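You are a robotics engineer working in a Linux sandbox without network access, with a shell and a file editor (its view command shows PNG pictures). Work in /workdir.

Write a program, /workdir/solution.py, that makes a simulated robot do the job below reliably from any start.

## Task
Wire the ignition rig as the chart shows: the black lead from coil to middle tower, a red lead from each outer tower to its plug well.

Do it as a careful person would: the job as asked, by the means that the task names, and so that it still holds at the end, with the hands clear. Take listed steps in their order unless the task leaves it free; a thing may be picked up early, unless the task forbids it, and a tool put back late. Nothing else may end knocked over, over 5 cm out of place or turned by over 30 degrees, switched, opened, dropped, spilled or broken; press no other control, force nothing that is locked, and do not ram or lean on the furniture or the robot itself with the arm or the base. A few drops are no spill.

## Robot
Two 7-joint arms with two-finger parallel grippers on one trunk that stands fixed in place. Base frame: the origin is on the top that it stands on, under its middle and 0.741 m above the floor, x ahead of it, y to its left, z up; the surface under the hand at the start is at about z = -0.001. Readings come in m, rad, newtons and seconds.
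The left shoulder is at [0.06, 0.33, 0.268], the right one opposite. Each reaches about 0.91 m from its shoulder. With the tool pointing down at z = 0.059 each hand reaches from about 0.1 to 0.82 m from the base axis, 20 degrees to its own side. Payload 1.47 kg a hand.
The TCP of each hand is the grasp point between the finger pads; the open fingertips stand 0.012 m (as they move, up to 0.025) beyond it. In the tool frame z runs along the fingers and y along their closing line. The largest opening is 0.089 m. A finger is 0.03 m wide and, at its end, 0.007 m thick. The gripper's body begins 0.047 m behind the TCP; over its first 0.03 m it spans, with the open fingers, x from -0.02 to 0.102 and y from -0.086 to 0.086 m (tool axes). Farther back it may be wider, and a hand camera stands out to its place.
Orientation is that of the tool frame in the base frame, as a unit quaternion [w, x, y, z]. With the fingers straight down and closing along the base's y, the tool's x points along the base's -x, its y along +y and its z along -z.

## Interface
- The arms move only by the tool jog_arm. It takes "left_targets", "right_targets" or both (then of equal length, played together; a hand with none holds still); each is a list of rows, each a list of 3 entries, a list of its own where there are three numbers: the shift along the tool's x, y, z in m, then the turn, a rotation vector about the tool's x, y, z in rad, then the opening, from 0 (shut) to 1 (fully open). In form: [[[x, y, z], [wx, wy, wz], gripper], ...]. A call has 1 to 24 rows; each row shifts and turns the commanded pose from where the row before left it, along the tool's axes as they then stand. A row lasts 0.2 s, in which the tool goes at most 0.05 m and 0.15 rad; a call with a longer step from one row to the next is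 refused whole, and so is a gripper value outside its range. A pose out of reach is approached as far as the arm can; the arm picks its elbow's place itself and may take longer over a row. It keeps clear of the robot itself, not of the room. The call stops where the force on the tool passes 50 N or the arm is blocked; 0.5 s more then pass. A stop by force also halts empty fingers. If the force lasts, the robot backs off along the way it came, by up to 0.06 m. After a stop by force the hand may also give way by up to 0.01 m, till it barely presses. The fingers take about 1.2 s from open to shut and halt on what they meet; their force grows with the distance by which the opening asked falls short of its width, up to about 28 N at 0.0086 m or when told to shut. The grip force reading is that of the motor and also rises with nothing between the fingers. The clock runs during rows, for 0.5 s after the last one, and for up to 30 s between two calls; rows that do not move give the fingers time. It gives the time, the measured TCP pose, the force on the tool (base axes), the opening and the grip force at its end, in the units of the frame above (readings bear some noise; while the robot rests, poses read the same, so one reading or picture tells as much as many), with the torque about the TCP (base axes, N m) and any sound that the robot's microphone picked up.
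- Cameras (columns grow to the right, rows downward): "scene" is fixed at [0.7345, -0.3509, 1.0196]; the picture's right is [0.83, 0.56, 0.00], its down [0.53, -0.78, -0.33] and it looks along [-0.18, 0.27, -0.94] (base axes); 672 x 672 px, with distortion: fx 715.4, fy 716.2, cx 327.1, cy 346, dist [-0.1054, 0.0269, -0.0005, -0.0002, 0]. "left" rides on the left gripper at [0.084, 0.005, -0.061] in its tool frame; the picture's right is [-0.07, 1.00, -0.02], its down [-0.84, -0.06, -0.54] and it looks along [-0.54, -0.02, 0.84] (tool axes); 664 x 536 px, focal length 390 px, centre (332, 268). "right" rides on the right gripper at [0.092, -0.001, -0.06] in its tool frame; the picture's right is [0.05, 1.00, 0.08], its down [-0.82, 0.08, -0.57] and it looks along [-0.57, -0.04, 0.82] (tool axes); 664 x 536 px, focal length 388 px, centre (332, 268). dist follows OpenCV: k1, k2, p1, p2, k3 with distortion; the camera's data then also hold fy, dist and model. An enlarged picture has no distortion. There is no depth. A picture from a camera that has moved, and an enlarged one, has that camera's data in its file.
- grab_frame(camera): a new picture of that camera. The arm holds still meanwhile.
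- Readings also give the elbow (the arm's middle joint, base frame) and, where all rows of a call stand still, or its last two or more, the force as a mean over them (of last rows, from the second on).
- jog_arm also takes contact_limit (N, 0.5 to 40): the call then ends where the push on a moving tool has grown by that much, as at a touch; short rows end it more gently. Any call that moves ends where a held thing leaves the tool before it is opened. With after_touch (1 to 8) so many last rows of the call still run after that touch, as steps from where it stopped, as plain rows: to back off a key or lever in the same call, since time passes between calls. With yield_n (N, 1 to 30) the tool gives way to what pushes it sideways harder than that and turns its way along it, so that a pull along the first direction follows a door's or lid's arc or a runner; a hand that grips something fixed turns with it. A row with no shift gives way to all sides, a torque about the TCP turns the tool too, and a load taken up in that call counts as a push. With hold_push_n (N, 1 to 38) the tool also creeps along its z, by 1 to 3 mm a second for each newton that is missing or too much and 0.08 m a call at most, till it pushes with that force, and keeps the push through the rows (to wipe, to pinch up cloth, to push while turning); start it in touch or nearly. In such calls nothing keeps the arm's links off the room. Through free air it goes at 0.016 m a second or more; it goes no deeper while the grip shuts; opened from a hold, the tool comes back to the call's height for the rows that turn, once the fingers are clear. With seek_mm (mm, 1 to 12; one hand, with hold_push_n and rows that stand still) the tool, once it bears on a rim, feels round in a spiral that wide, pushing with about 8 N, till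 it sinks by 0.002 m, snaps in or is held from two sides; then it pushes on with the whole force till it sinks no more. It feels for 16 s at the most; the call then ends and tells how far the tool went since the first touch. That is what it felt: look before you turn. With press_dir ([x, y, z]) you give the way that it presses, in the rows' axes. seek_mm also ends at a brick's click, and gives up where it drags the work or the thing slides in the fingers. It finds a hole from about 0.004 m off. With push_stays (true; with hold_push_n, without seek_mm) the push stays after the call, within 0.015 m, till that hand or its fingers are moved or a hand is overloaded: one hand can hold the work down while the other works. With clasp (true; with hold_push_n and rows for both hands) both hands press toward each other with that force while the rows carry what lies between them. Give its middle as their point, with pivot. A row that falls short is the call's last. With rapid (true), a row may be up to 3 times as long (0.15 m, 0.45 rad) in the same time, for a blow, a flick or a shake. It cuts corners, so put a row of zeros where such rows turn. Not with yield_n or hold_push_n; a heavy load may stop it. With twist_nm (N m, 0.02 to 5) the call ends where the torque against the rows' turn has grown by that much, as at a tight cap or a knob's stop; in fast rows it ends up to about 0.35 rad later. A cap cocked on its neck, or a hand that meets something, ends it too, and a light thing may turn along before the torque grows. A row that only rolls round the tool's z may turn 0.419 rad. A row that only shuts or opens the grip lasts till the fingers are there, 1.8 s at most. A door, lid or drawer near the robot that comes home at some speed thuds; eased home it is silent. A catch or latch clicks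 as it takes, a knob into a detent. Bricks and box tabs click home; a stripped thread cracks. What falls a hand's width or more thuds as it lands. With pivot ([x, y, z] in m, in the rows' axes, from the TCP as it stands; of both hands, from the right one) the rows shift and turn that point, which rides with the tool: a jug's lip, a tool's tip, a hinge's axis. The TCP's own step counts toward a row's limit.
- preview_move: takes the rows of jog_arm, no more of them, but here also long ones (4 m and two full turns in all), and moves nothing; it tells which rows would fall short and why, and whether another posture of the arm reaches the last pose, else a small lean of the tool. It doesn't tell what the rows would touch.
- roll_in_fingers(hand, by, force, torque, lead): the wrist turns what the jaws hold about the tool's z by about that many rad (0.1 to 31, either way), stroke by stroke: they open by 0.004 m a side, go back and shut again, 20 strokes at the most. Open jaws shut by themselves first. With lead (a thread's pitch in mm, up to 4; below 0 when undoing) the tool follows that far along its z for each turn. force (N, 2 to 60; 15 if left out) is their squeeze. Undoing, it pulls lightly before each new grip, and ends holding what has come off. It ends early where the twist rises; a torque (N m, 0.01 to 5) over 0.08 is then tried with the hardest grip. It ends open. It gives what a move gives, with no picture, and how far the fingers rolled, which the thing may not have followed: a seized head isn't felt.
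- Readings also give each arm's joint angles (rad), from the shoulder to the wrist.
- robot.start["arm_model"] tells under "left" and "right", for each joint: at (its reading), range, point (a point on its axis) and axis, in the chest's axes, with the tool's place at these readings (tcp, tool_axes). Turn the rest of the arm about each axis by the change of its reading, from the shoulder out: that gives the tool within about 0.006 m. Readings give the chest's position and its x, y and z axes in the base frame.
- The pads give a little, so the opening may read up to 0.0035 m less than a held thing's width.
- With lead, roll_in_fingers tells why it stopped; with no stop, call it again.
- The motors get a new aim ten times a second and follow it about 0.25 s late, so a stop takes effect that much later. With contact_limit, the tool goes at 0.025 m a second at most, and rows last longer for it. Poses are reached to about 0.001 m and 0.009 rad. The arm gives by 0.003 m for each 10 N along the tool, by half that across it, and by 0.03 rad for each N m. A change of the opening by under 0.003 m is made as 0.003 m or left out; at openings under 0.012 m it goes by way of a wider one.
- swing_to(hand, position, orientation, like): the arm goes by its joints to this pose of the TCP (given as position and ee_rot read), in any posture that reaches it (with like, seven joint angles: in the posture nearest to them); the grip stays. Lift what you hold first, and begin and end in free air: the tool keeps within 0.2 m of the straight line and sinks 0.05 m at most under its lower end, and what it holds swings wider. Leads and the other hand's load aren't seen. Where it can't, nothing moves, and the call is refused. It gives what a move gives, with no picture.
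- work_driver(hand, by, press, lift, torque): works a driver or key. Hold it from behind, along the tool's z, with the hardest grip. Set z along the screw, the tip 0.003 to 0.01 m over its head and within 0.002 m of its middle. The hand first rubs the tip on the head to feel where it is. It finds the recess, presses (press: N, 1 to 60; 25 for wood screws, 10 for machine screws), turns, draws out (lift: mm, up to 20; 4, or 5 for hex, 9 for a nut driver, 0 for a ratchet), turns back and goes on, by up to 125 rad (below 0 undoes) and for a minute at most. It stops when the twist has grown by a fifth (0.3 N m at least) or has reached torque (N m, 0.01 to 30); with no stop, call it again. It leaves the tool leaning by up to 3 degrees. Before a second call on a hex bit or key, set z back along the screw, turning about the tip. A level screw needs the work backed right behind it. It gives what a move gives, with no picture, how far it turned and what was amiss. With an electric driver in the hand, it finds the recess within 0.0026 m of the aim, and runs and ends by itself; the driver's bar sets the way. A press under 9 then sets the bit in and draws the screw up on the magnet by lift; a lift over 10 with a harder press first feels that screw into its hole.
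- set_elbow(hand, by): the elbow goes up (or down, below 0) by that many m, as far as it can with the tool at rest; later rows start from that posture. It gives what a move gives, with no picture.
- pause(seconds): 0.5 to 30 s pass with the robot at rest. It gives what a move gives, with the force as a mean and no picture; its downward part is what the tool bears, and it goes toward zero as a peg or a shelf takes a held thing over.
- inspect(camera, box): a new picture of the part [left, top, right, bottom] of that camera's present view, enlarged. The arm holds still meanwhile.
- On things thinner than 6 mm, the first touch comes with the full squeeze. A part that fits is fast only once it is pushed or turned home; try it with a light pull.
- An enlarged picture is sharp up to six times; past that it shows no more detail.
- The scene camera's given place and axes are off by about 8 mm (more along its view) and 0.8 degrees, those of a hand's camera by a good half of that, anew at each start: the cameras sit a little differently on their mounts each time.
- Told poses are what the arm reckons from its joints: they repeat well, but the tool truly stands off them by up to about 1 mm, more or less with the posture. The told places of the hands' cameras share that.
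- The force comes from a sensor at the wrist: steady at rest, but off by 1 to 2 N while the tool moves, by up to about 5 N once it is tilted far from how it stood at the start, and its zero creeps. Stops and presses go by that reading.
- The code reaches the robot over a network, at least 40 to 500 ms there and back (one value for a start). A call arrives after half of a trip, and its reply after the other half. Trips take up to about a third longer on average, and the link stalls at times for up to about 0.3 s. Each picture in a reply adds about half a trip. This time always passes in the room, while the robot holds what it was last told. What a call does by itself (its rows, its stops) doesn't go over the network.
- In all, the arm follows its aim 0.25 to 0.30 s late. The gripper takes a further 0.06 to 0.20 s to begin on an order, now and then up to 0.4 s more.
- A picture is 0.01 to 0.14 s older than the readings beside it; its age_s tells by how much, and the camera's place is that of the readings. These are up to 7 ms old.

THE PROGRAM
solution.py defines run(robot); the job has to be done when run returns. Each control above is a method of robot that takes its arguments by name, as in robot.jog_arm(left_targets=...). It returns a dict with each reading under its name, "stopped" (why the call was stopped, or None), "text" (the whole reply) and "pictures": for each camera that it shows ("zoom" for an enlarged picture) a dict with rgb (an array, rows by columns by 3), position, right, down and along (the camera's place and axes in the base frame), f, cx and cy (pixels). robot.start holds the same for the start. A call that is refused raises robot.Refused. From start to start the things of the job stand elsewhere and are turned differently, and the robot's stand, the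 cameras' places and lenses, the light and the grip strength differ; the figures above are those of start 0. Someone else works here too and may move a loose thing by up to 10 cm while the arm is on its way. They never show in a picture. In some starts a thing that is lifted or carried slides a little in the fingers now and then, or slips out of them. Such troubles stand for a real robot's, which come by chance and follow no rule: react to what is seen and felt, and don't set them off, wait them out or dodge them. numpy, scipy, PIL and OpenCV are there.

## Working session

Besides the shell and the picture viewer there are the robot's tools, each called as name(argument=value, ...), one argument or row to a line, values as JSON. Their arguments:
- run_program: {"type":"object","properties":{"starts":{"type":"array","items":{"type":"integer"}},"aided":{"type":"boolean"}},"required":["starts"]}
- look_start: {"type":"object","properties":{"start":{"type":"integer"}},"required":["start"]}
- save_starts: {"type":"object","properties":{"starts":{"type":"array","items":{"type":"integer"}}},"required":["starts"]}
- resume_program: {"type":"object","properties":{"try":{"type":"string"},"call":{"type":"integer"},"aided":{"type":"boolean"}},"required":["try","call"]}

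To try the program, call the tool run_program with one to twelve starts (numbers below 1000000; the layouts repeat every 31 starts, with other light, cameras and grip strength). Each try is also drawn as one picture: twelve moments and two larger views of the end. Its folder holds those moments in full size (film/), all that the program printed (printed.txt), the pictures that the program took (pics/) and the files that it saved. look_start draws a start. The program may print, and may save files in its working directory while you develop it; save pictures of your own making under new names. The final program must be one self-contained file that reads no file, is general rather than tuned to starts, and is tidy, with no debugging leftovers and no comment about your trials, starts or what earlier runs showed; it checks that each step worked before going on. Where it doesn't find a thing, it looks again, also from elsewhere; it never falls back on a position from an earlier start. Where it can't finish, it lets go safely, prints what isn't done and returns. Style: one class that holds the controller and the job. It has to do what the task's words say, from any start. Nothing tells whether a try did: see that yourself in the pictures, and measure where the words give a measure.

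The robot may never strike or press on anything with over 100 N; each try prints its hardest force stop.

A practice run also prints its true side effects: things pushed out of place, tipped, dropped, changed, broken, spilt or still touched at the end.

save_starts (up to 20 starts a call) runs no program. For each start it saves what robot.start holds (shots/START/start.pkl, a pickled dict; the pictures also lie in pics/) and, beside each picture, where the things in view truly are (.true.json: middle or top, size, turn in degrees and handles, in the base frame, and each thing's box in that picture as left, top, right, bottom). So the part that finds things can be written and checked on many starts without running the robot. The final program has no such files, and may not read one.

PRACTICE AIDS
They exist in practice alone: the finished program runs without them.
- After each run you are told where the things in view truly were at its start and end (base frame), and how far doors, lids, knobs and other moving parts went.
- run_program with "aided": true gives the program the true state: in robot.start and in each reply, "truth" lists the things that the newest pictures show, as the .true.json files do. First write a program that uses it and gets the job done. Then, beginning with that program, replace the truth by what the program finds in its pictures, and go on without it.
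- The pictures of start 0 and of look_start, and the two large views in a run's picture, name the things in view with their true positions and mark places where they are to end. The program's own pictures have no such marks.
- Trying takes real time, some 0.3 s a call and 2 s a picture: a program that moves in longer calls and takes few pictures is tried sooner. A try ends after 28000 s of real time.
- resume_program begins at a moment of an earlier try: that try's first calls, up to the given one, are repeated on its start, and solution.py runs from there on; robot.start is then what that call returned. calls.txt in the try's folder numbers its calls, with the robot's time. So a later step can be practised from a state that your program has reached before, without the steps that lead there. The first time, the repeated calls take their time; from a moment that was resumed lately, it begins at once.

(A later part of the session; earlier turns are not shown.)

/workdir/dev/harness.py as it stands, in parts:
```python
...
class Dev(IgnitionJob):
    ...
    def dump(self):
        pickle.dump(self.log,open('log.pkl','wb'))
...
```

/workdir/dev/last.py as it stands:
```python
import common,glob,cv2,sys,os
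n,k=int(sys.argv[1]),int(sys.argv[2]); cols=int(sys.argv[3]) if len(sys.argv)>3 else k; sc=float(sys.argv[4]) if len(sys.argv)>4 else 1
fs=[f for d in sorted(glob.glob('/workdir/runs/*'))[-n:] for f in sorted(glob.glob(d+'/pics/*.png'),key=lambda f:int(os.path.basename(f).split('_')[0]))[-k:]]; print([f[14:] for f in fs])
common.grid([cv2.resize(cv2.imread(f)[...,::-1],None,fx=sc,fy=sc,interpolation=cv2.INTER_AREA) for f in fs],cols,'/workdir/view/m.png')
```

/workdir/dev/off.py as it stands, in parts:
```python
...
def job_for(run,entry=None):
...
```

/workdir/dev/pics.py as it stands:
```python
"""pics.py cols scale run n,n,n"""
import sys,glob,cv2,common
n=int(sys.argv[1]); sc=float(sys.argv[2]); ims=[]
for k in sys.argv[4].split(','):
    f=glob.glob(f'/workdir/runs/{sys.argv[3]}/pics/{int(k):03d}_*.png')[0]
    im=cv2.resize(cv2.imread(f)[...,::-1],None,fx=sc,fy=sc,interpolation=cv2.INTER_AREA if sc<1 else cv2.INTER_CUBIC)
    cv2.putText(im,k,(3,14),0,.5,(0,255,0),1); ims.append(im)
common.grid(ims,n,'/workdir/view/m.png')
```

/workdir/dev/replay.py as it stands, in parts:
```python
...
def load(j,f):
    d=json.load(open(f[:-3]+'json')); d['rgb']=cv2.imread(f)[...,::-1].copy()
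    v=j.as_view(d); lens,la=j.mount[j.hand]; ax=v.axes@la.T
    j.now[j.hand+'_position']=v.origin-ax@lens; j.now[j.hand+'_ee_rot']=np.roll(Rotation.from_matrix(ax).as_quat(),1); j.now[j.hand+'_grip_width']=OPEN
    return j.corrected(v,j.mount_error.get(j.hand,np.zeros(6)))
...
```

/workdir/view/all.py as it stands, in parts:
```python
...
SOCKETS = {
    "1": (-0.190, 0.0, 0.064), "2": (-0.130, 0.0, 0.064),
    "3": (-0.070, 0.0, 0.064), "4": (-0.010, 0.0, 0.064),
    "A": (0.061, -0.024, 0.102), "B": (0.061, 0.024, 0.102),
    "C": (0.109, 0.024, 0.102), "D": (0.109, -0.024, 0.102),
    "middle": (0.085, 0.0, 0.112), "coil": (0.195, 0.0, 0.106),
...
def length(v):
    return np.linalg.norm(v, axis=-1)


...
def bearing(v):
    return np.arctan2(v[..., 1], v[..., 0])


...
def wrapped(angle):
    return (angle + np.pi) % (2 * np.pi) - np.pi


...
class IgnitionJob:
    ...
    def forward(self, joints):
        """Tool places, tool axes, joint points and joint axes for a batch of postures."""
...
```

resume_program(
  try="040_start333",
  call=84,
)

```text
start 333: the program ran to its end; ended at 167 s after 3 calls; force stops 0; side effects: ig coil lead is still touched; picture: runs/046_start333/film.png
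truly, at the start (base frame, m): coil lead middle [0.551, 0.127, 0.012]; black lead boot middle [0.709, 0.108, 0.016], turned -94.0 degrees; black lead boot middle [0.392, 0.145, 0.016], turned 80.0 degrees; red plug lead middle [0.632, 0.09, 0.011]; red lead boot middle [0.87, 0.061, 0.016], turned 77.0 degrees; red lead boot middle [0.393, 0.118, 0.016], turned 72.0 degrees; red plug lead middle [0.46, 0.083, 0.011]; red lead boot middle [0.698, 0.054, 0.016], turned 64.0 degrees; red lead boot middle [0.221, 0.111, 0.016], turned -80.0 degrees; red plug lead middle [0.625, 0.036, 0.011]; red lead boot middle [0.864, 0.008, 0.016], turned 77.0 degrees; red lead boot middle [0.387, 0.064, 0.016], turned 72.0 degrees; red plug lead middle [0.453, 0.029, 0.011]; red lead boot middle [0.692, 0.001, 0.016], turned 64.0 degrees; red lead boot middle [0.215, 0.057, 0.016], turned -80.0 degrees; ignition chart middle [0.518, -0.332, 0.131], turned 173.0 degrees
truly, at the end (base frame, m): coil lead middle [0.407, 0.213, 0.208]; black lead boot middle [0.298, 0.193, 0.129], turned -63.0 degrees; black lead boot middle [0.477, 0.232, 0.131], turned 94.0 degrees; red plug lead middle [0.632, 0.09, 0.011]; red lead boot middle [0.87, 0.061, 0.016], turned -85.0 degrees; red lead boot middle [0.393, 0.118, 0.016], turned 83.0 degrees; red plug lead middle [0.46, 0.083, 0.011]; red lead boot middle [0.698, 0.054, 0.016], turned -67.0 degrees; red lead boot middle [0.221, 0.111, 0.016], turned -33.0 degrees; red plug lead middle [0.625, 0.036, 0.011]; red lead boot middle [0.864, 0.008, 0.016], turned 73.0 degrees; red lead boot middle [0.387, 0.064, 0.016], turned 75.0 degrees; red plug lead middle [0.453, 0.029, 0.011]; red lead boot middle [0.692, 0.001, 0.016], turned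 -68.0 degrees; red lead boot middle [0.215, 0.057, 0.016], turned -34.0 degrees; ignition rig middle [0.562, 0.222, 0.063], turned 173.0 degrees
left [0.358, 0.2322, 0.1689] [0.483, -0.377, 0.753, 0.242] [-0.1, 0.1, 0.0] 0.0248 [1.236, -0.133, -0.227, 2.656, -1.049, 1.44, -0.562] None None
```

resume_program(
  try="040_start333",
  call=85,
)

```text
start 333: the program ran to its end; ended at 169 s after 3 calls; force stops 0; side effects: ig coil lead a is still touched; ig coil lead is still touched; picture: runs/047_start333/film.png
truly, at the start (base frame, m): coil lead middle [0.551, 0.127, 0.012]; black lead boot middle [0.709, 0.108, 0.016], turned -94.0 degrees; black lead boot middle [0.392, 0.145, 0.016], turned 80.0 degrees; red plug lead middle [0.632, 0.09, 0.011]; red lead boot middle [0.87, 0.061, 0.016], turned 77.0 degrees; red lead boot middle [0.393, 0.118, 0.016], turned 72.0 degrees; red plug lead middle [0.46, 0.083, 0.011]; red lead boot middle [0.698, 0.054, 0.016], turned 64.0 degrees; red lead boot middle [0.221, 0.111, 0.016], turned -80.0 degrees; red plug lead middle [0.625, 0.036, 0.011]; red lead boot middle [0.864, 0.008, 0.016], turned 77.0 degrees; red lead boot middle [0.387, 0.064, 0.016], turned 72.0 degrees; red plug lead middle [0.453, 0.029, 0.011]; red lead boot middle [0.692, 0.001, 0.016], turned 64.0 degrees; red lead boot middle [0.215, 0.057, 0.016], turned -80.0 degrees; ignition chart middle [0.518, -0.332, 0.131], turned 173.0 degrees
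truly, at the end (base frame, m): coil lead middle [0.382, 0.179, 0.219]; black lead boot middle [0.251, 0.123, 0.198], turned -50.0 degrees; black lead boot middle [0.477, 0.231, 0.131], turned 94.0 degrees; red plug lead middle [0.632, 0.09, 0.011]; red lead boot middle [0.87, 0.061, 0.016], turned -48.0 degrees; red lead boot middle [0.393, 0.118, 0.016], turned 83.0 degrees; red plug lead middle [0.46, 0.083, 0.011]; red lead boot middle [0.698, 0.054, 0.016], turned -89.0 degrees; red lead boot middle [0.221, 0.111, 0.016], turned 58.0 degrees; red plug lead middle [0.625, 0.036, 0.011]; red lead boot middle [0.864, 0.008, 0.016], turned 71.0 degrees; red lead boot middle [0.387, 0.064, 0.016], turned 77.0 degrees; red plug lead middle [0.453, 0.029, 0.011]; red lead boot middle [0.692, 0.001, 0.016], turned -89.0 degrees; red lead boot middle [0.215, 0.057, 0.016], turned 58.0 degrees; ignition board middle [0.553, 0.15, 0.003], turned 173.0 degrees
left [0.3035, 0.1584, 0.2195] [0.481, -0.378, 0.753, 0.243] [3.5, 1.8, -1.3] 0.0252 [1.351, -0.11, -0.068, 2.459, -0.822, 1.669, -0.607] None None
```

```bash
cd /workdir && cat src/*.py > solution.py; cd dev; python last.py 3 2 2 0.8
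```

```text
['045_start333/pics/108_zoom.png', '045_start333/pics/109_left.png', '046_start333/pics/110_zoom.png', '046_start333/pics/111_left.png', '047_start333/pics/112_zoom.png', '047_start333/pics/113_left.png']
```

View /workdir/view/m.png

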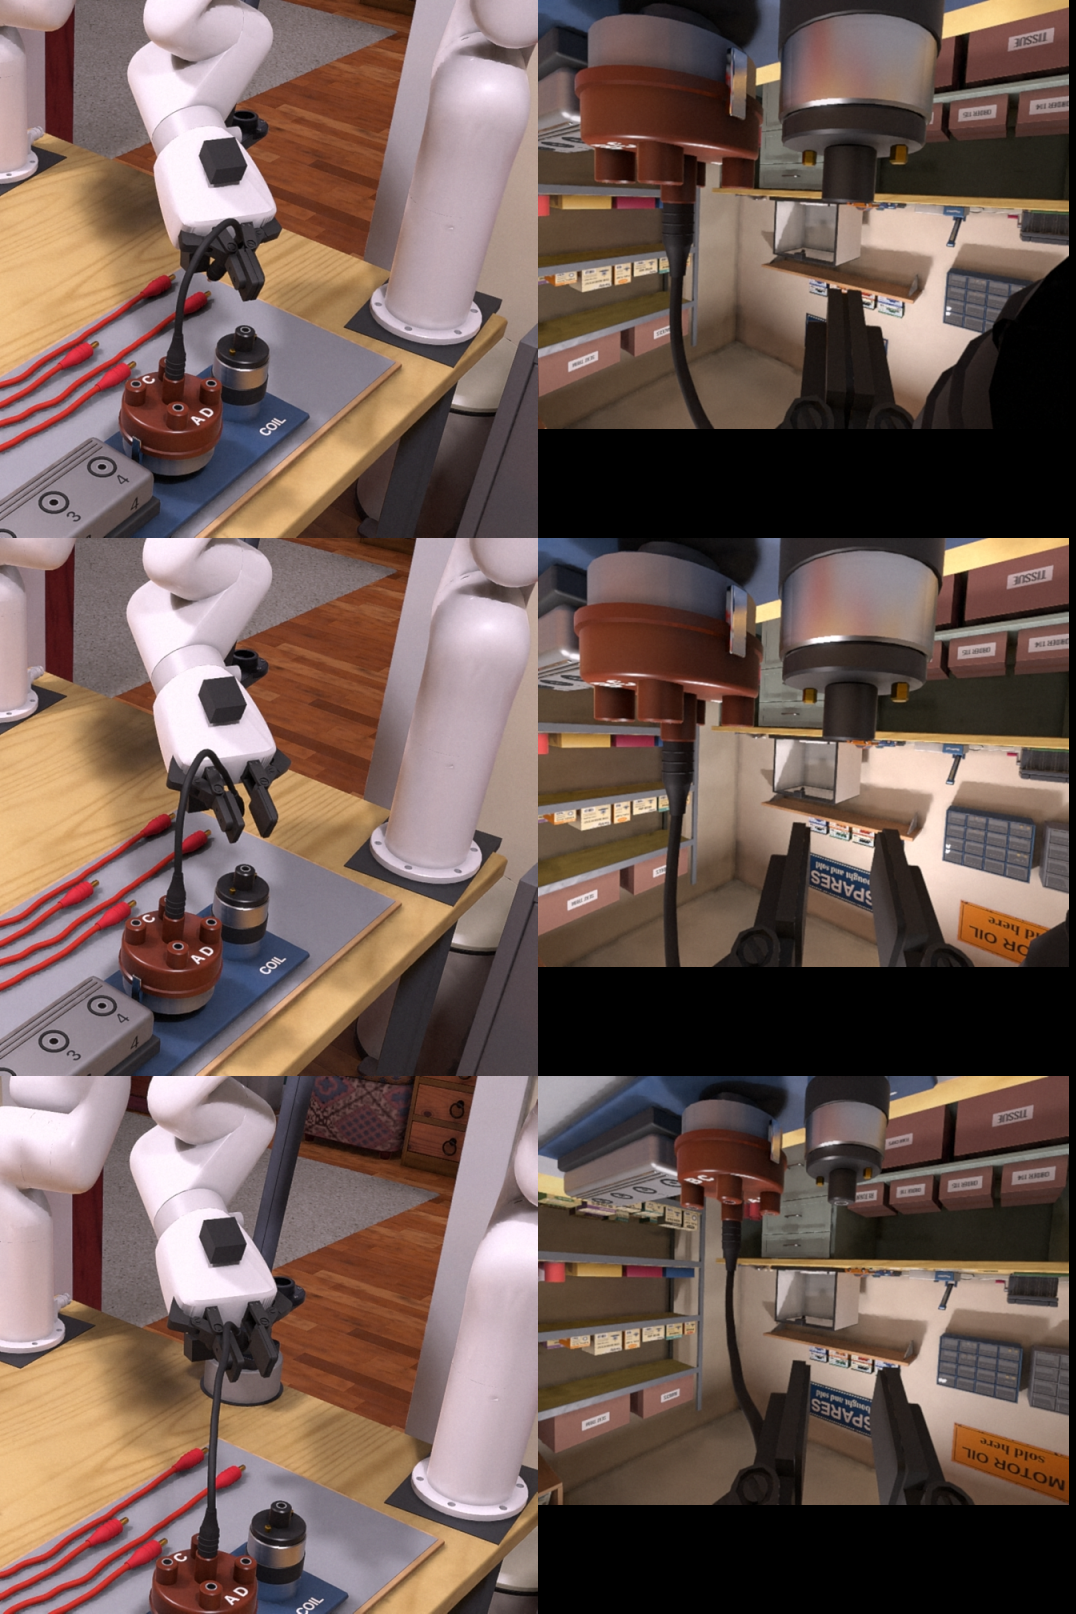

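```bash
cd /workdir && cat > dev/peek4.py <<'EOF'
import numpy as np
def run(robot):
    s=robot.start
    h='left' if s['left_grip_width']<.08 else 'right'
    p=robot.grab_frame(camera='scene')['pictures']['scene']
    def z(s):
        d=np.array(s[h+'_position'])-p['position']; u=p['cx']+p['f']*(d@p['right'])/(d@p['along']); v=p['cy']+p['f']*(d@p['down'])/(d@p['along'])-15
        H,W=p['rgb'].shape[:2]; r=min(.085*p['f']/(d@p['along']),H/2-1); u=np.clip(u,r,W-r); v=np.clip(v,r,H-r)
        robot.inspect(camera='scene',box=[int(u-r),int(v-r),int(u+r),int(v+r)])
    z(s)
    for g in (.6,1):
        s=robot.jog_arm(**{h+'_targets':[[[0,0,0],[0,0,0],g]]}); print(s[h+'_contact_force']); z(s)
EOF
cp dev/peek4.py solution.py
```

```text
(no output)
```

resume_program(
  try="040_start333",
  call=84,
)

```text
start 333: the program ran to its end; ended at 171 s after 6 calls; force stops 0; side effects: ig coil lead is still touched; picture: runs/048_start333/film.png
truly, at the start (base frame, m): coil lead middle [0.551, 0.127, 0.012]; black lead boot middle [0.709, 0.108, 0.016], turned -94.0 degrees; black lead boot middle [0.392, 0.145, 0.016], turned 80.0 degrees; red plug lead middle [0.632, 0.09, 0.011]; red lead boot middle [0.87, 0.061, 0.016], turned 77.0 degrees; red lead boot middle [0.393, 0.118, 0.016], turned 72.0 degrees; red plug lead middle [0.46, 0.083, 0.011]; red lead boot middle [0.698, 0.054, 0.016], turned 64.0 degrees; red lead boot middle [0.221, 0.111, 0.016], turned -80.0 degrees; red plug lead middle [0.625, 0.036, 0.011]; red lead boot middle [0.864, 0.008, 0.016], turned 77.0 degrees; red lead boot middle [0.387, 0.064, 0.016], turned 72.0 degrees; red plug lead middle [0.453, 0.029, 0.011]; red lead boot middle [0.692, 0.001,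 0.016], turned 64.0 degrees; red lead boot middle [0.215, 0.057, 0.016], turned -80.0 degrees; ignition chart middle [0.518, -0.332, 0.131], turned 173.0 degrees
truly, at the end (base frame, m): coil lead middle [0.406, 0.213, 0.208]; black lead boot middle [0.298, 0.193, 0.129], turned -63.0 degrees; black lead boot middle [0.477, 0.232, 0.131], turned 94.0 degrees; red plug lead middle [0.632, 0.09, 0.011]; red lead boot middle [0.87, 0.061, 0.016], turned 71.0 degrees; red lead boot middle [0.393, 0.118, 0.016], turned -96.0 degrees; red plug lead middle [0.46, 0.083, 0.011]; red lead boot middle [0.698, 0.054, 0.016], turned -52.0 degrees; red lead boot middle [0.221, 0.111, 0.016], turned -64.0 degrees; red plug lead middle [0.625, 0.036, 0.011]; red lead boot middle [0.864, 0.008, 0.016], turned 74.0 degrees; red lead boot middle [0.387, 0.064, 0.016], turned 76.0 degrees; red plug lead middle [0.453, 0.029, 0.011]; red lead boot middle [0.692, 0.001, 0.016], turned -53.0 degrees; red lead boot middle [0.215, 0.057, 0.016], turned -64.0 degrees; ignition rig middle [0.562, 0.222, 0.063], turned 173.0 degrees
[0.0, 0.1, 0.0]
[0.1, 0.0, 0.1]
```

resume_program(
  try="040_start333",
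  call=85,
)

```text
start 333: the program ran to its end; ended at 173 s after 6 calls; force stops 0; side effects: ig coil lead a is still touched; ig coil lead is still touched; picture: runs/049_start333/film.png
truly, at the start (base frame, m): coil lead middle [0.551, 0.127, 0.012]; black lead boot middle [0.709, 0.108, 0.016], turned -94.0 degrees; black lead boot middle [0.392, 0.145, 0.016], turned 80.0 degrees; red plug lead middle [0.632, 0.09, 0.011]; red lead boot middle [0.87, 0.061, 0.016], turned 77.0 degrees; red lead boot middle [0.393, 0.118, 0.016], turned 72.0 degrees; red plug lead middle [0.46, 0.083, 0.011]; red lead boot middle [0.698, 0.054, 0.016], turned 64.0 degrees; red lead boot middle [0.221, 0.111, 0.016], turned -80.0 degrees; red plug lead middle [0.625, 0.036, 0.011]; red lead boot middle [0.864, 0.008, 0.016], turned 77.0 degrees; red lead boot middle [0.387, 0.064, 0.016], turned 72.0 degrees; red plug lead middle [0.453, 0.029, 0.011]; red lead boot middle [0.692, 0.001, 0.016], turned 64.0 degrees; red lead boot middle [0.215, 0.057, 0.016], turned -80.0 degrees; ignition chart middle [0.518, -0.332, 0.131], turned 173.0 degrees
truly, at the end (base frame, m): coil lead middle [0.401, 0.165, 0.225]; black lead boot middle [0.275, 0.121, 0.211], turned -62.0 degrees; black lead boot middle [0.477, 0.231, 0.131], turned 93.0 degrees; red plug lead middle [0.632, 0.09, 0.011]; red lead boot middle [0.87, 0.061, 0.016], turned 77.0 degrees; red lead boot middle [0.393, 0.118, 0.016], turned -97.0 degrees; red plug lead middle [0.46, 0.083, 0.011]; red lead boot middle [0.698, 0.054, 0.016], turned 75.0 degrees; red lead boot middle [0.221, 0.111, 0.016], turned -91.0 degrees; red plug lead middle [0.625, 0.036, 0.011]; red lead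 boot middle [0.864, 0.008, 0.016], turned 77.0 degrees; red lead boot middle [0.387, 0.064, 0.016], turned 28.0 degrees; red plug lead middle [0.453, 0.029, 0.011]; red lead boot middle [0.692, 0.001, 0.016], turned 75.0 degrees; red lead boot middle [0.215, 0.057, 0.016], turned -91.0 degrees; ignition board middle [0.553, 0.15, 0.003], turned 173.0 degrees
[1.4, 1.0, -0.5]
[1.8, 1.4, -0.7]
```

```bash
cd /workdir && cat src/*.py > solution.py; cd dev; python last.py 2 3 3 0.75
```

```text
['048_start333/pics/110_zoom.png', '048_start333/pics/112_zoom.png', '048_start333/pics/114_zoom.png', '049_start333/pics/112_zoom.png', '049_start333/pics/114_zoom.png', '049_start333/pics/116_zoom.png']
```

View /workdir/view/m.png

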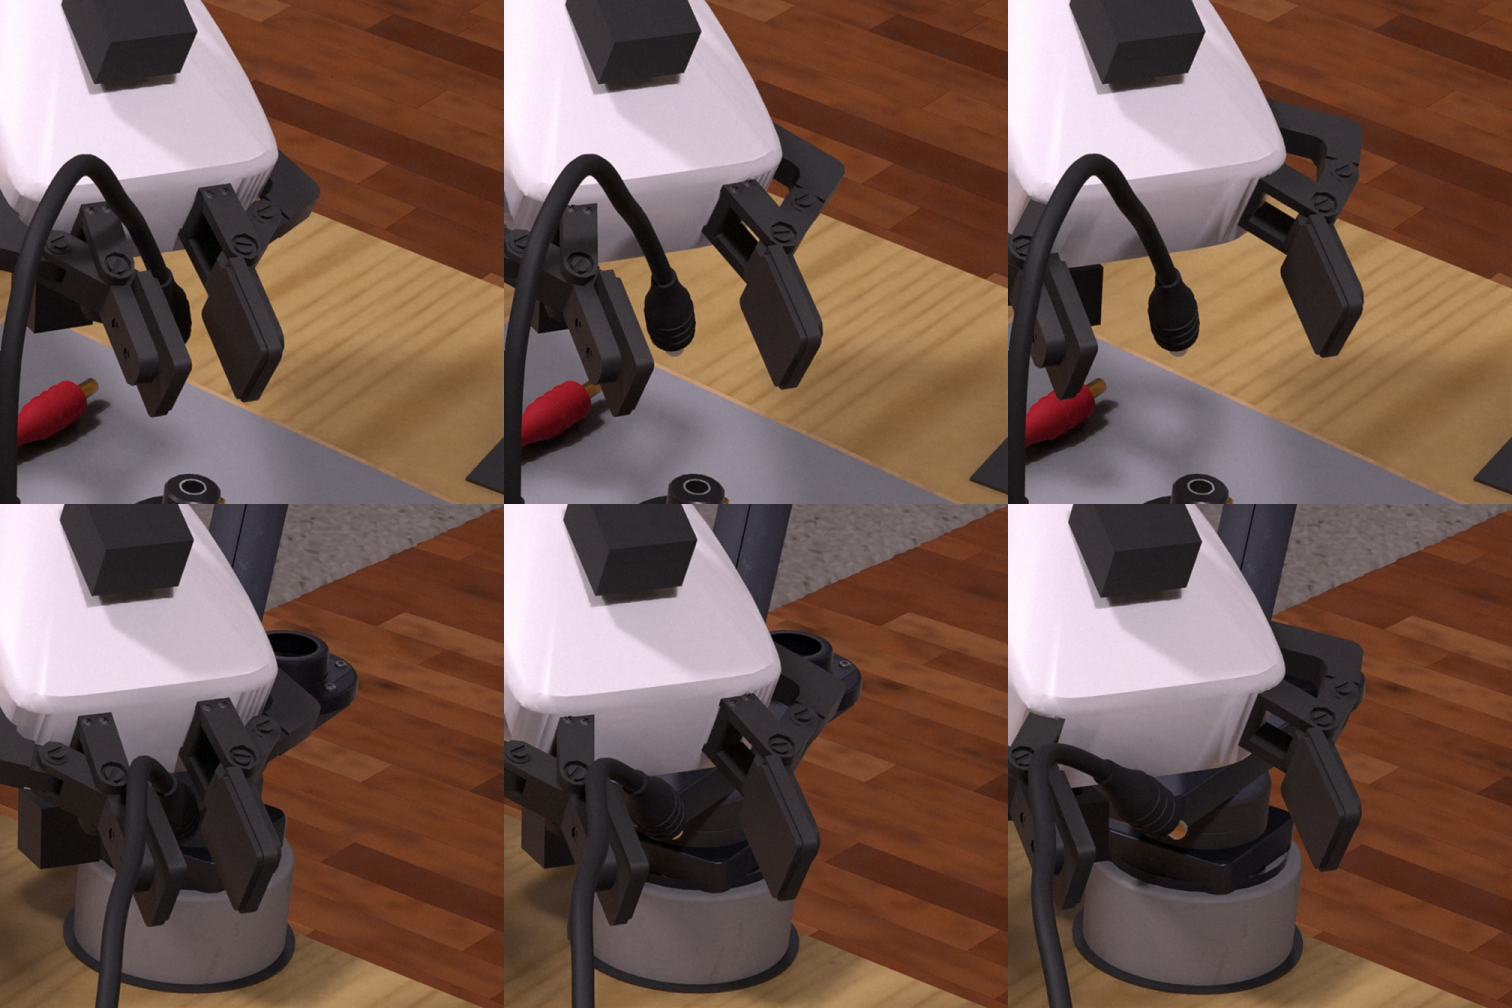

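```bash
cd /workdir/dev && python pics.py 4 0.55 040_start330 229,238,245,258,267,285,288,294; grep -n "preview" ../runs/040_start330/calls.txt; sed -n 205,245p ../runs/040_start330/calls.txt | awk '{printf "%s:%s:%s  ",$1,$2,substr($4,1,4)}'; sed -n 1,200p ../src/35_chart.py | grep -n "def read_chart" -A32
```

```text
40:40 79.0 s preview_move
78:78 153.9 s preview_move
110:110 221.0 s preview_move
133:133 272.6 s preview_move
170:170 349.9 s preview_move
219:219 454.3 s preview_move
205:407.6:grab  206:410.8:swin  207:412.1:jog_  208:412.4:grab  209:414.2:jog_  210:416.2:swin  211:417.9:jog_  212:418.2:grab  213:422.3:swin  214:423.6:jog_  215:423.9:grab  216:445.9:jog_  217:450.8:swin  218:453.9:jog_  219:454.3:prev  220:454.6:insp  221:456.6:jog_  222:459.1:jog_  223:461.0:jog_  224:462.5:jog_  225:465.6:jog_  226:471.4:jog_  227:472.5:jog_  228:472.8:insp  229:474.6:jog_  230:476.2:jog_  231:477.7:jog_  232:479.5:jog_  233:481.0:jog_  234:482.5:jog_  235:484.0:jog_  236:485.5:jog_  237:487.1:jog_  238:488.5:jog_  239:490.0:jog_  240:491.7:jog_  241:493.0:jog_  242:495.9:jog_  243:498.3:swin  244:499.6:jog_  245:500.0:grab  64:    def read_chart(self):
65-        """Read which well belongs to each outer tower; tell whether that worked."""
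66-        for view in self.chart_views():
67-            match = self.match_figures(view)
68-            if len(set(match.argmax(1))) == 4 and match.max(1).min() > 0.6:
69-                wells = dict(zip("ABCD", map(str, match.argmax(1) + 1)))
70-                # The far side comes first. Loops then hem A in, so its lead begins at the well.
71-                reds = [("D", wells["D"]), (wells["A"], "A"), ("B", wells["B"]), ("C", wells["C"])]
72-                self.wiring = [("black", "coil", "middle")] + [("red", *ends) for ends in reds]
73-                return True
74-        return False
75-
76-    def carry_chart(self, middle, yaw):
77-        """Pinch the chart's top edge, lift it off what it stands on, and set it down as given."""
78-        over, hold = self.on_chart(CHART_HOLD, *self.stand)
79-        goal = self.on_chart(CHART_HOLD, np.r_[middle[:2], self.stand[0][2]], yaw)[1]
80-        side = np.pi * ((self.shoulder() - hold) @ level(self.stand[1]) > 0)
81-        slanted = turn(turn_between(UP, SHEET_AXES[1])) @ self.upright(side) @ turn([0, 0.8, 0])
82-        first, last = turn(np.outer([self.stand[1], yaw], UP)) @ slanted
83-        self.set_grip(2 * WIDE)
84-        joints = self.best_posture((over + 0.05 * UP)[None], first[None])
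85-        if joints is None or not self.travel(joints):
86-            return
87-        if self.follow([(over, first)]) and self.feel_along([hold], first):
88-            self.set_grip(SHUT)
89-            self.follow([(hold + 0.03 * UP, first), (goal + 0.03 * UP, last)], pace=0.012)
90-            place, axes = self.pose()
91-            self.feel_along([place - 0.055 * UP], axes)
92-            self.set_grip(2 * WIDE)
93-        place, axes = self.pose()
94-        self.follow([(place - 0.05 * axes[:, 2] + 0.03 * UP, axes)], pace=0.018)
95-
96-    def stand_chart(self, middle, yaw):
```

View /workdir/view/m.png

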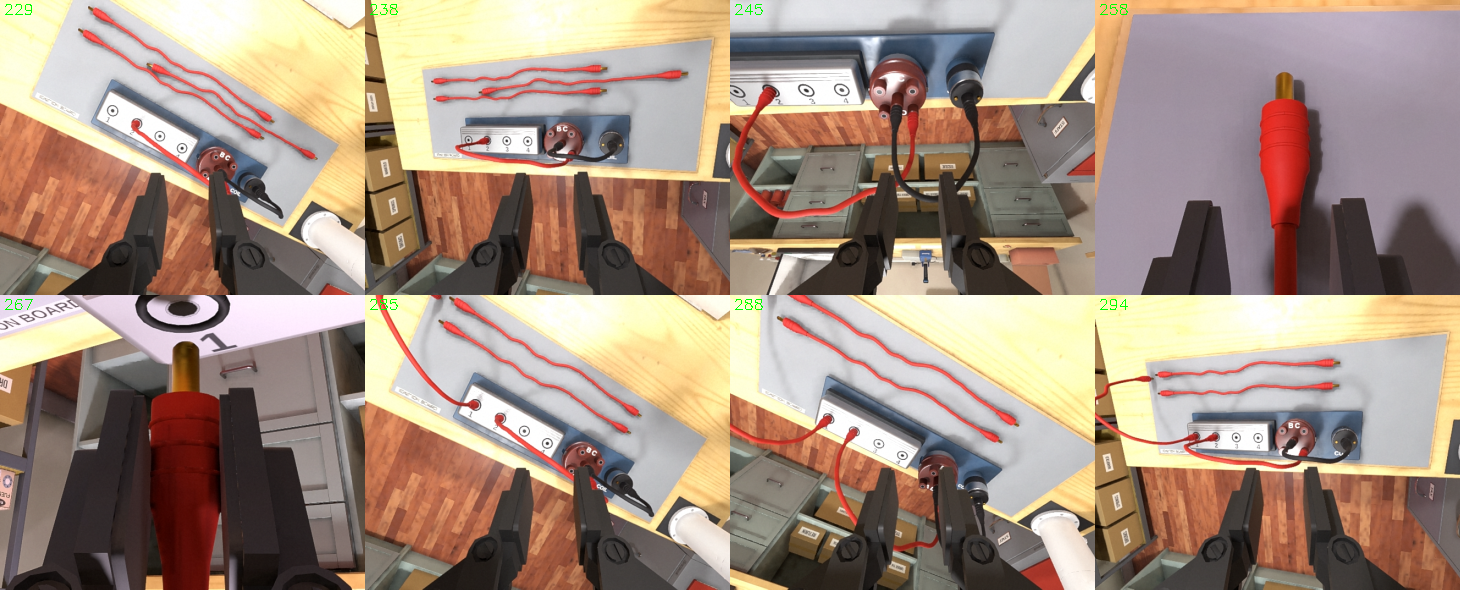

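```bash
cd /workdir/dev && cat > t_swings3.py <<'EOF'
from off import *
for run in sys.argv[1:]:
    j=job_for(run); j.hand,out=pickle.load(open(f'/workdir/runs/{run}/swings.pkl','rb'))
    for q0,q,q1,dt,txt in out:
        if abs(q1-q).max()>.25:
            P=j.forward(np.linspace(q0,q,41))[0]; P1=j.forward(np.linspace(q0,q1,41))[0]
            det2=length(P-np.linspace(P[0],P[-1],41)).max()
            print(q.round(2),(q1-q).round(2),'det %.2f'%det2,'path diff %.3f'%length(P-P1).max())
print(j.robot.start['arm_model']['left']['range'])
EOF
OMP_NUM_THREADS=1 python t_swings3.py 044_start326 044_start330; ls ../runs/*/log.pkl | cut -d/ -f3 | cut -d_ -f1 | uniq -c | tr '\n' ' '
```

```text
[-1.9  -0.94  0.89  1.76  1.41  1.69  2.1 ] [ 0.27  0.25  0.05  0.01 -0.27 -0.28  0.07] det 0.09 path diff 0.041
[ 1.88  1.08 -2.28  1.28  0.32  1.99 -0.8 ] [ 0.46 -0.69  0.55 -0.01 -0.74  0.04  0.63] det 0.06 path diff 0.072
[-0.04  0.06  0.88  1.63 -0.81  1.52 -2.79] [ 0.25 -0.01 -0.26 -0.    0.02 -0.01 -0.01] det 0.05 path diff 0.002
[-2.2  -1.16  0.63  1.46  1.12  2.05  1.52] [ 0.68  0.52  0.28  0.08 -0.72 -0.49  0.41] det 0.17 path diff 0.140
[-0.27 -1.08  0.55  2.28  0.07  1.07  2.03] [ 0.56  0.22 -0.22 -0.02 -0.53  0.1   0.44] det 0.03 path diff 0.031
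[ 2.32 -1.25 -0.83  1.05 -0.55  1.69 -2.38] [-0.18  0.26 -0.38  0.03  0.47 -0.09 -0.23] det 0.25 path diff 0.081
[ 0.05  0.74 -0.41  0.62  1.42  2.44  1.76] [-0.12 -0.02  0.35  0.   -0.24 -0.08  0.03] det 0.13 path diff 0.025
[-2.62 -1.14  0.76  0.78 -2.72  2.45 -2.03] [ 2.31  1.85  0.62  0.01  2.94 -0.76 -0.24] det 0.60 path diff 0.720
[ 0.4  -0.04 -0.4   1.34  0.11  1.98  1.03] [-0.26  0.    0.25  0.    0.01  0.   -0.01] det 0.03 path diff 0.010
[ 2.13 -1.25 -0.97  1.32 -1.14  1.22  0.24] [-0.23  0.75 -0.72  0.07  1.3  -0.35 -0.6 ] det 0.62 path diff 0.318
[ 0.96  0.04 -0.38  1.97 -0.93  1.1  -2.27] [-0.29 -0.    0.29 -0.   -0.01  0.01  0.01] det 0.14 path diff 0.003
[ 2.65 -0.71 -1.91  0.69  0.44  2.58  1.28] [-2.85  1.28  2.27 -0.08  0.41  0.16 -0.26] det 0.16 path diff 0.197
[-1.3  -1.18  0.45  1.92  0.64  1.98  1.92] [ 0.46  0.19  0.    0.04 -0.25 -0.21  0.32] det 0.07 path diff 0.048
[-1.63 -1.19  1.28  1.4   1.14  0.75  2.33] [ 0.06  0.44  0.39  0.08 -0.82 -0.29  0.39] det 0.46 path diff 0.218
[ 0.11 -1.23  0.11  2.39 -0.14  1.01  1.17] [ 1.    0.53 -0.17 -0.46  2.37 -2.41 -2.38] det 0.06 path diff 0.306
[ 0.52 -0.67 -0.67  1.78  0.54  1.87  2.2 ] [-0.41  0.16  0.17 -0.03  0.17  0.15 -0.18] det 0.02 path diff 0.030
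[ 0.75 -0.02 -0.75  2.16 -1.58  0.08  0.04] [-0.27  0.    0.27 -0.    0.   -0.01  0.  ] det 0.15 path diff 0.005
[-0.45 -0.04  0.59  1.32 -0.    2.    2.7 ] [ 0.27  0.   -0.26  0.   -0.01 -0.    0.01] det 0.17 path diff 0.003
[-0.22  0.03  0.35  1.29  0.07  1.52  2.18] [ 0.45 -0.   -0.46 -0.    0.01  0.   -0.01] det 0.02 path diff 0.002
[-1.16 -1.27  0.95  1.72  0.63  1.33  0.69] [ 0.37  0.54  0.2   0.04 -0.72 -0.16  0.49] det 0.01 path diff 0.045
[-0.78 -1.3   0.79  1.81  0.09  1.44  2.59] [ 0.44  0.45  0.14 -0.02 -0.55  0.1   0.45] det 0.24 path diff 0.137
[ 0.31 -0.94 -0.16  2.25  0.69  1.21 -0.42] [-0.6   0.54  0.21 -0.46 -2.83 -2.69  2.82] det 0.03 path diff 0.286
[-1.09  1.45  2.42  1.85 -1.07  2.33 -1.7 ] [-0.26 -0.25 -0.15  0.04  0.17 -0.28 -0.18] det 0.06 path diff 0.034
[ 0.38  0.01 -0.47  2.16 -2.03 -1.23 -0.02] [-0.7  -0.    0.71 -0.   -0.01  0.    0.  ] det 0.27 path diff 0.031
[-2.08 -1.11  0.84  0.86  0.84  2.6   2.32] [ 0.23  0.46  0.8   0.1  -0.59 -0.27  0.5 ] det 0.21 path diff 0.113
[ 0.2  -1.09 -0.05  2.11 -0.54  1.32 -2.72] [-1.27  0.45  0.22 -0.57 -2.15 -2.67  2.3 ] det 0.05 path diff 0.340
[[-3.05433, 3.05433], [-2.02458, 2.05949], [-3.05433, 3.05433], [-0.05236, 3.15905], [-3.05433, 3.05433], [-1.65806, 3.10669], [-3.05433, 3.05433]]
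      4 010       4 011       4 012       1 013       6 014       4 015      12 016       1 017      12 018       6 019       4 020      12 021       3 027      12 028       6 037 
```

```bash
cd /workdir/dev && cat > t_swings3.py <<'EOF'
from off import *
rows=[]
for run in sys.argv[1:]:
    j=job_for(run); j.hand,out=pickle.load(open(f'/workdir/runs/{run}/swings.pkl','rb'))
    for q0,q,q1,dt,txt in out:
        pv=j.forward(np.array([q,q1]))[2]; e=pv[:,3]
        if length(e[0]-e[1])>.03 or q[1]<-.55: rows.append((e[0,0],j.hand[0],e[0].round(2),e[1].round(2),round(q[1],2),round(q1[1],2),round(length(e[0]-e[1]),2)))
for r in sorted(rows,key=lambda r:r[0]): print(*r[1:])
EOF
OMP_NUM_THREADS=1 python t_swings3.py 044_start326 044_start330
cat > landings.py <<'EOF'
"""collect (first-end plan, where the free end was then found)"""
from off import *
import __main__
D=[]
for d in sorted(glob.glob('/workdir/runs/0[123]*/log.pkl')):
    run=d.split('/')[3]
    if int(run[:3])<16: continue
    try: L=pickle.load(open(d,'rb'))
    except Exception as e: print(run,e); continue
    last=None
    for l in L:
        if l.get('kind')=='plug': last=l if not l['plan'].boot.tied else None
        elif l.get('kind')=='plan' and last is not None:
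            b=l['choices'][0][0]; p=last['plan']
            if b.tied==p.socket:
                st=pickle.loads(last['state'])
                D.append(dict(run=run,plan=p,found=b,origin=st['rig_origin'],axes=st['rig_axes'],hand=st['hand'],plugged=st['plugged']))
            last=None
pickle.dump(D,open('/tmp/landings.pkl','wb')); print(len(D))
EOF
OMP_NUM_THREADS=1 python landings.py
```

```text
r [-0.21 -0.33  0.39] [-0.21 -0.33  0.39] -1.27 -1.27 0.0
l [-0.2   0.35  0.42] [-0.    0.46  0.53] -1.23 -0.7 0.25
r [-0.18 -0.36  0.44] [-0.18 -0.36  0.44] -1.15 -1.15 0.0
l [-0.18  0.25  0.42] [-0.18  0.25  0.42] -1.16 -1.17 0.0
l [-0.17  0.38  0.45] [0.   0.21 0.53] -1.09 -0.64 0.26
r [-0.16 -0.24  0.45] [-0.13 -0.37  0.5 ] -1.08 -0.86 0.14
l [-0.16  0.32  0.47] [-0.16  0.32  0.47] -1.0 -0.99 0.0
r [-0.16 -0.19  0.41] [-0.16 -0.19  0.41] -1.19 -1.19 0.0
l [-0.14  0.43  0.47] [-0.14  0.43  0.47] -0.98 -0.98 0.0
l [-0.13  0.4   0.48] [-0.    0.31  0.56] -0.94 -0.4 0.18
l [-0.13  0.44  0.47] [-0.12  0.45  0.47] -1.01 -1.0 0.01
r [-0.12 -0.37  0.5 ] [-0.12 -0.37  0.5 ] -0.84 -0.84 0.0
r [-0.12 -0.24  0.48] [-0.12 -0.23  0.48] -0.93 -0.94 0.0
l [-0.12  0.38  0.5 ] [-0.12  0.38  0.5 ] -0.84 -0.84 0.0
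l [-0.11  0.11  0.38] [-0.11  0.22  0.49] -1.3 -0.85 0.15
l [-0.11  0.38  0.51] [-0.1   0.38  0.51] -0.79 -0.79 0.0
l [-0.09  0.32  0.52] [-0.09  0.33  0.52] -0.72 -0.72 0.0
l [-0.08  0.37  0.53] [-0.08  0.37  0.53] -0.69 -0.69 0.0
l [-0.08  0.34  0.53] [-0.08  0.35  0.53] -0.68 -0.68 0.0
l [-0.08  0.28  0.53] [-0.08  0.28  0.53] -0.7 -0.7 0.0
r [-0.08 -0.32  0.53] [-0.08 -0.32  0.53] -0.66 -0.66 0.0
l [-0.07  0.25  0.52] [-0.07  0.25  0.52] -0.67 -0.68 0.0
l [-0.07  0.33  0.54] [-0.07  0.33  0.54] -0.62 -0.62 0.0
r [-0.07 -0.35  0.54] [-0.07 -0.34  0.54] -0.62 -0.61 0.01
l [-0.07  0.26  0.53] [-0.07  0.26  0.53] -0.67 -0.67 0.0
l [-0.06  0.13  0.45] [-0.07  0.14  0.46] -1.0 -0.96 0.02
l [-0.06  0.39  0.53] [-0.06  0.39  0.53] -0.65 -0.65 0.0
l [-0.06  0.37  0.54] [-0.06  0.36  0.54] -0.6 -0.6 0.0
l [-0.06  0.36  0.54] [-0.05  0.36  0.54] -0.57 -0.56 0.01
l [-0.05  0.43  0.52] [-0.04  0.37  0.55] -0.67 -0.51 0.07
l [-0.05  0.3   0.54] [-0.05  0.3   0.54] -0.56 -0.56 0.0
r [-0.04 -0.53  0.47] [-0.04 -0.53  0.46] -0.95 -0.96 0.0
l [-0.03  0.15  0.48] [-0.04  0.15  0.49] -0.92 -0.91 0.01
r [-0.03 -0.52  0.48] [-0.03 -0.51  0.49] -0.84 -0.79 0.01
r [-0.03 -0.51  0.49] [-0.03 -0.51  0.49] -0.93 -0.93 0.0
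l [-0.03  0.16  0.5 ] [-0.03  0.17  0.5 ] -0.84 -0.83 0.01
r [-0.02 -0.4   0.54] [-0.03 -0.4   0.54] -0.55 -0.55 0.0
l [-0.02  0.19  0.52] [-0.03  0.2   0.52] -0.72 -0.71 0.01
l [-0.02  0.51  0.49] [-0.02  0.51  0.49] -0.78 -0.77 0.0
l [-0.02  0.13  0.47] [-0.01  0.15  0.5 ] -0.85 -0.69 0.04
r [-0.02 -0.45  0.53] [-0.02 -0.44  0.53] -0.63 -0.62 0.01
l [-0.02  0.42  0.54] [-0.02  0.42  0.54] -0.59 -0.59 0.0
r [-0.01 -0.09  0.43] [-0.02 -0.1   0.44] -1.11 -1.08 0.01
l [-0.01  0.58  0.4 ] [-0.02  0.58  0.41] -1.25 -1.24 0.01
l [-0.01  0.22  0.53] [-0.01  0.22  0.53] -0.6 -0.6 0.0
l [-0.01  0.06  0.38] [-0.03  0.17  0.5 ] -1.27 -0.73 0.16
l [-0.    0.46  0.53] [-0.    0.46  0.53] -0.62 -0.61 0.0
l [-0.    0.46  0.53] [-0.    0.46  0.53] -0.57 -0.56 0.0
l [0.   0.47 0.52] [0.01 0.48 0.52] -0.67 -0.68 0.0
r [ 0.   -0.52  0.49] [ 0.   -0.52  0.49] -0.9 -0.9 0.0
r [ 0.01 -0.09  0.44] [ 0.01 -0.11  0.46] -1.03 -0.96 0.02
l [0.01 0.09 0.44] [0.01 0.09 0.44] -1.06 -1.05 0.0
r [ 0.02 -0.08  0.42] [-0.07 -0.15  0.47] -1.18 -0.98 0.12
l [0.02 0.19 0.53] [0.02 0.21 0.54] -0.62 -0.57 0.02
r [ 0.02 -0.09  0.44] [ 0.02 -0.22  0.54] 1.08 0.4 0.17
l [0.03 0.44 0.54] [0.02 0.44 0.54] -0.55 -0.55 0.01
r [ 0.05 -0.58  0.42] [ 0.04 -0.56  0.45] -1.1 -0.98 0.03
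l [0.06 0.16 0.51] [0.06 0.16 0.51] -0.56 -0.56 0.0
l [0.06 0.49 0.52] [0.06 0.5  0.52] -0.66 -0.67 0.01
r [ 0.06 -0.56  0.45] [ 0.06 -0.56  0.46] -0.92 -0.87 0.01
l [0.06 0.08 0.43] [0.06 0.08 0.43] -1.03 -0.99 0.01
r [ 0.08 -0.06  0.39] [ 0.08 -0.07  0.41] -1.17 -1.09 0.02
r [ 0.09 -0.46  0.53] [ 0.09 -0.46  0.54] -0.58 -0.55 0.01
r [ 0.09 -0.56  0.45] [ 0.09 -0.56  0.46] -1.01 -0.98 0.01
r [ 0.11 -0.49  0.51] [ 0.1  -0.48  0.52] -0.73 -0.7 0.02
r [ 0.11 -0.54  0.47] [ 0.1  -0.54  0.48] -0.95 -0.93 0.01
l [0.12 0.56 0.45] [0.11 0.55 0.46] -0.97 -0.93 0.01
l [0.12 0.15 0.5 ] [0.11 0.16 0.5 ] -0.82 -0.78 0.02
r [ 0.13 -0.07  0.39] [ 0.11 -0.13  0.48] -1.19 -0.75 0.11
r [ 0.13 -0.55  0.45] [ 0.13 -0.56  0.45] -0.89 -0.92 0.01
l [0.13 0.14 0.49] [0.13 0.15 0.49] -0.83 -0.82 0.0
l [0.13 0.49 0.51] [0.12 0.48 0.52] -0.68 -0.62 0.02
l [0.13 0.46 0.53] [0.12 0.44 0.54] -0.56 -0.48 0.02
r [ 0.14 -0.14  0.48] [ 0.13 -0.14  0.49] -0.83 -0.78 0.01
r [ 0.16 -0.18  0.5 ] [ 0.16 -0.18  0.51] -0.72 -0.71 0.0
r [ 0.17 -0.14  0.47] [ 0.11 -0.17  0.51] -0.94 -0.69 0.08
l [0.18 0.14 0.46] [0.18 0.14 0.46] -0.88 -0.88 0.0
r [ 0.2  -0.19  0.49] [ 0.2  -0.18  0.49] -0.63 -0.67 0.01
r [ 0.2  -0.12  0.43] [ 0.2  -0.12  0.43] -1.0 -1.0 0.0
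l [0.21 0.24 0.51] [0.21 0.24 0.51] -0.66 -0.64 0.0
l [0.21 0.13 0.43] [0.16 0.17 0.5 ] -1.11 -0.65 0.1
r [ 0.22 -0.2   0.48] [ 0.22 -0.19  0.47] -0.7 -0.75 0.01
l [0.22 0.57 0.34] [0.16 0.58 0.41] 1.45 1.2 0.09
r [ 0.23 -0.15  0.42] [ 0.09 -0.18  0.52] -1.16 -0.64 0.17
l [0.24 0.23 0.48] [0.24 0.22 0.48] -0.67 -0.7 0.01
l [0.24 0.51 0.42] [0.23 0.51 0.43] -1.06 -1.04 0.01
r [ 0.24 -0.53  0.39] [ 0.16 -0.45  0.52] -1.25 -0.5 0.18
r [ 0.26 -0.38  0.48] [ 0.26 -0.35  0.49] -0.71 0.57 0.03
r [ 0.27 -0.5   0.39] [ 0.23 -0.5   0.44] -1.25 -0.99 0.07
r [ 0.29 -0.38  0.45] [ 0.3  -0.38  0.44] -0.91 -0.94 0.01
r [ 0.29 -0.24  0.43] [ 0.27 -0.34  0.48] -1.14 0.71 0.12
259
```

```bash
cd /workdir && grep -h "SWING DIFFERS" runs/0{21,27,28,37}_*/say.txt | cut -c1-150 | head -40; cat runs/0{21,27,28,37}_*/calls.txt | grep -c swing_to; cd dev; cat > t_land.py <<'EOF'
from off import *
D=pickle.load(open('/tmp/landings.pkl','rb'))
for d in D:
    p=d['plan']; r=lambda v:((v-d['origin'])@d['axes'])
    d['goal']=np.array(SOCKETS[p.socket]); d['face']=r(p.boot.face); d['end']=r(p.boot.other_end); d['pred']=r(p.landing); d['act']=r(d['found'].face)
    d['side']=np.degrees(wrapped(p.side-bearing(d['axes'][:,0])))
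if __name__=='__main__':
  R=[d for d in D if d['plan'].boot.colour=='red' and int(d['run'][:3])>=18]
  im=np.full((1000,1500,3),255,np.uint8)
  for d in R:
    k={'D':0,'B':1,'C':2}.get(d['plan'].socket,3); o=np.array([375+750*(k%2),440+500*(k//2)]); px=lambda v:tuple((o+v[:2]*[900,-900]).astype(int).tolist())
    c=(0,0,255) if d['face'][0]>d['end'][0] else (255,0,0)
    cv2.circle(im,px(d['goal']),5,(0,0,0),-1); cv2.line(im,px(d['face']),px(d['end']),(220,220,220)); cv2.circle(im,px(d['face']),3,c,1)
    cv2.arrowedLine(im,px(d['pred']),px(d['act']),c,1,tipLength=.1)
  cv2.imwrite('/workdir/view/m.png',im)
  print(len(R),np.percentile([length((d['act']-d['goal'])[:2]) for d in R],[0,10,50,90,100]),np.percentile([length((d['act']-d['pred'])[:2]) for d in R],[0,10,50,90,100]))
EOF
python t_land.py
```

```text
[482 t=924 r=1586 c=231] SWING DIFFERS [ 0.12  0.86  0.68  0.38 -0.68  1.96  2.02] [ 0.298  0.866 -0.227  0.312  0.049  1.946  1.868]
2115
158 [0.077 0.167 0.239 0.326 0.368] [0.006 0.02  0.047 0.1   0.198]
```

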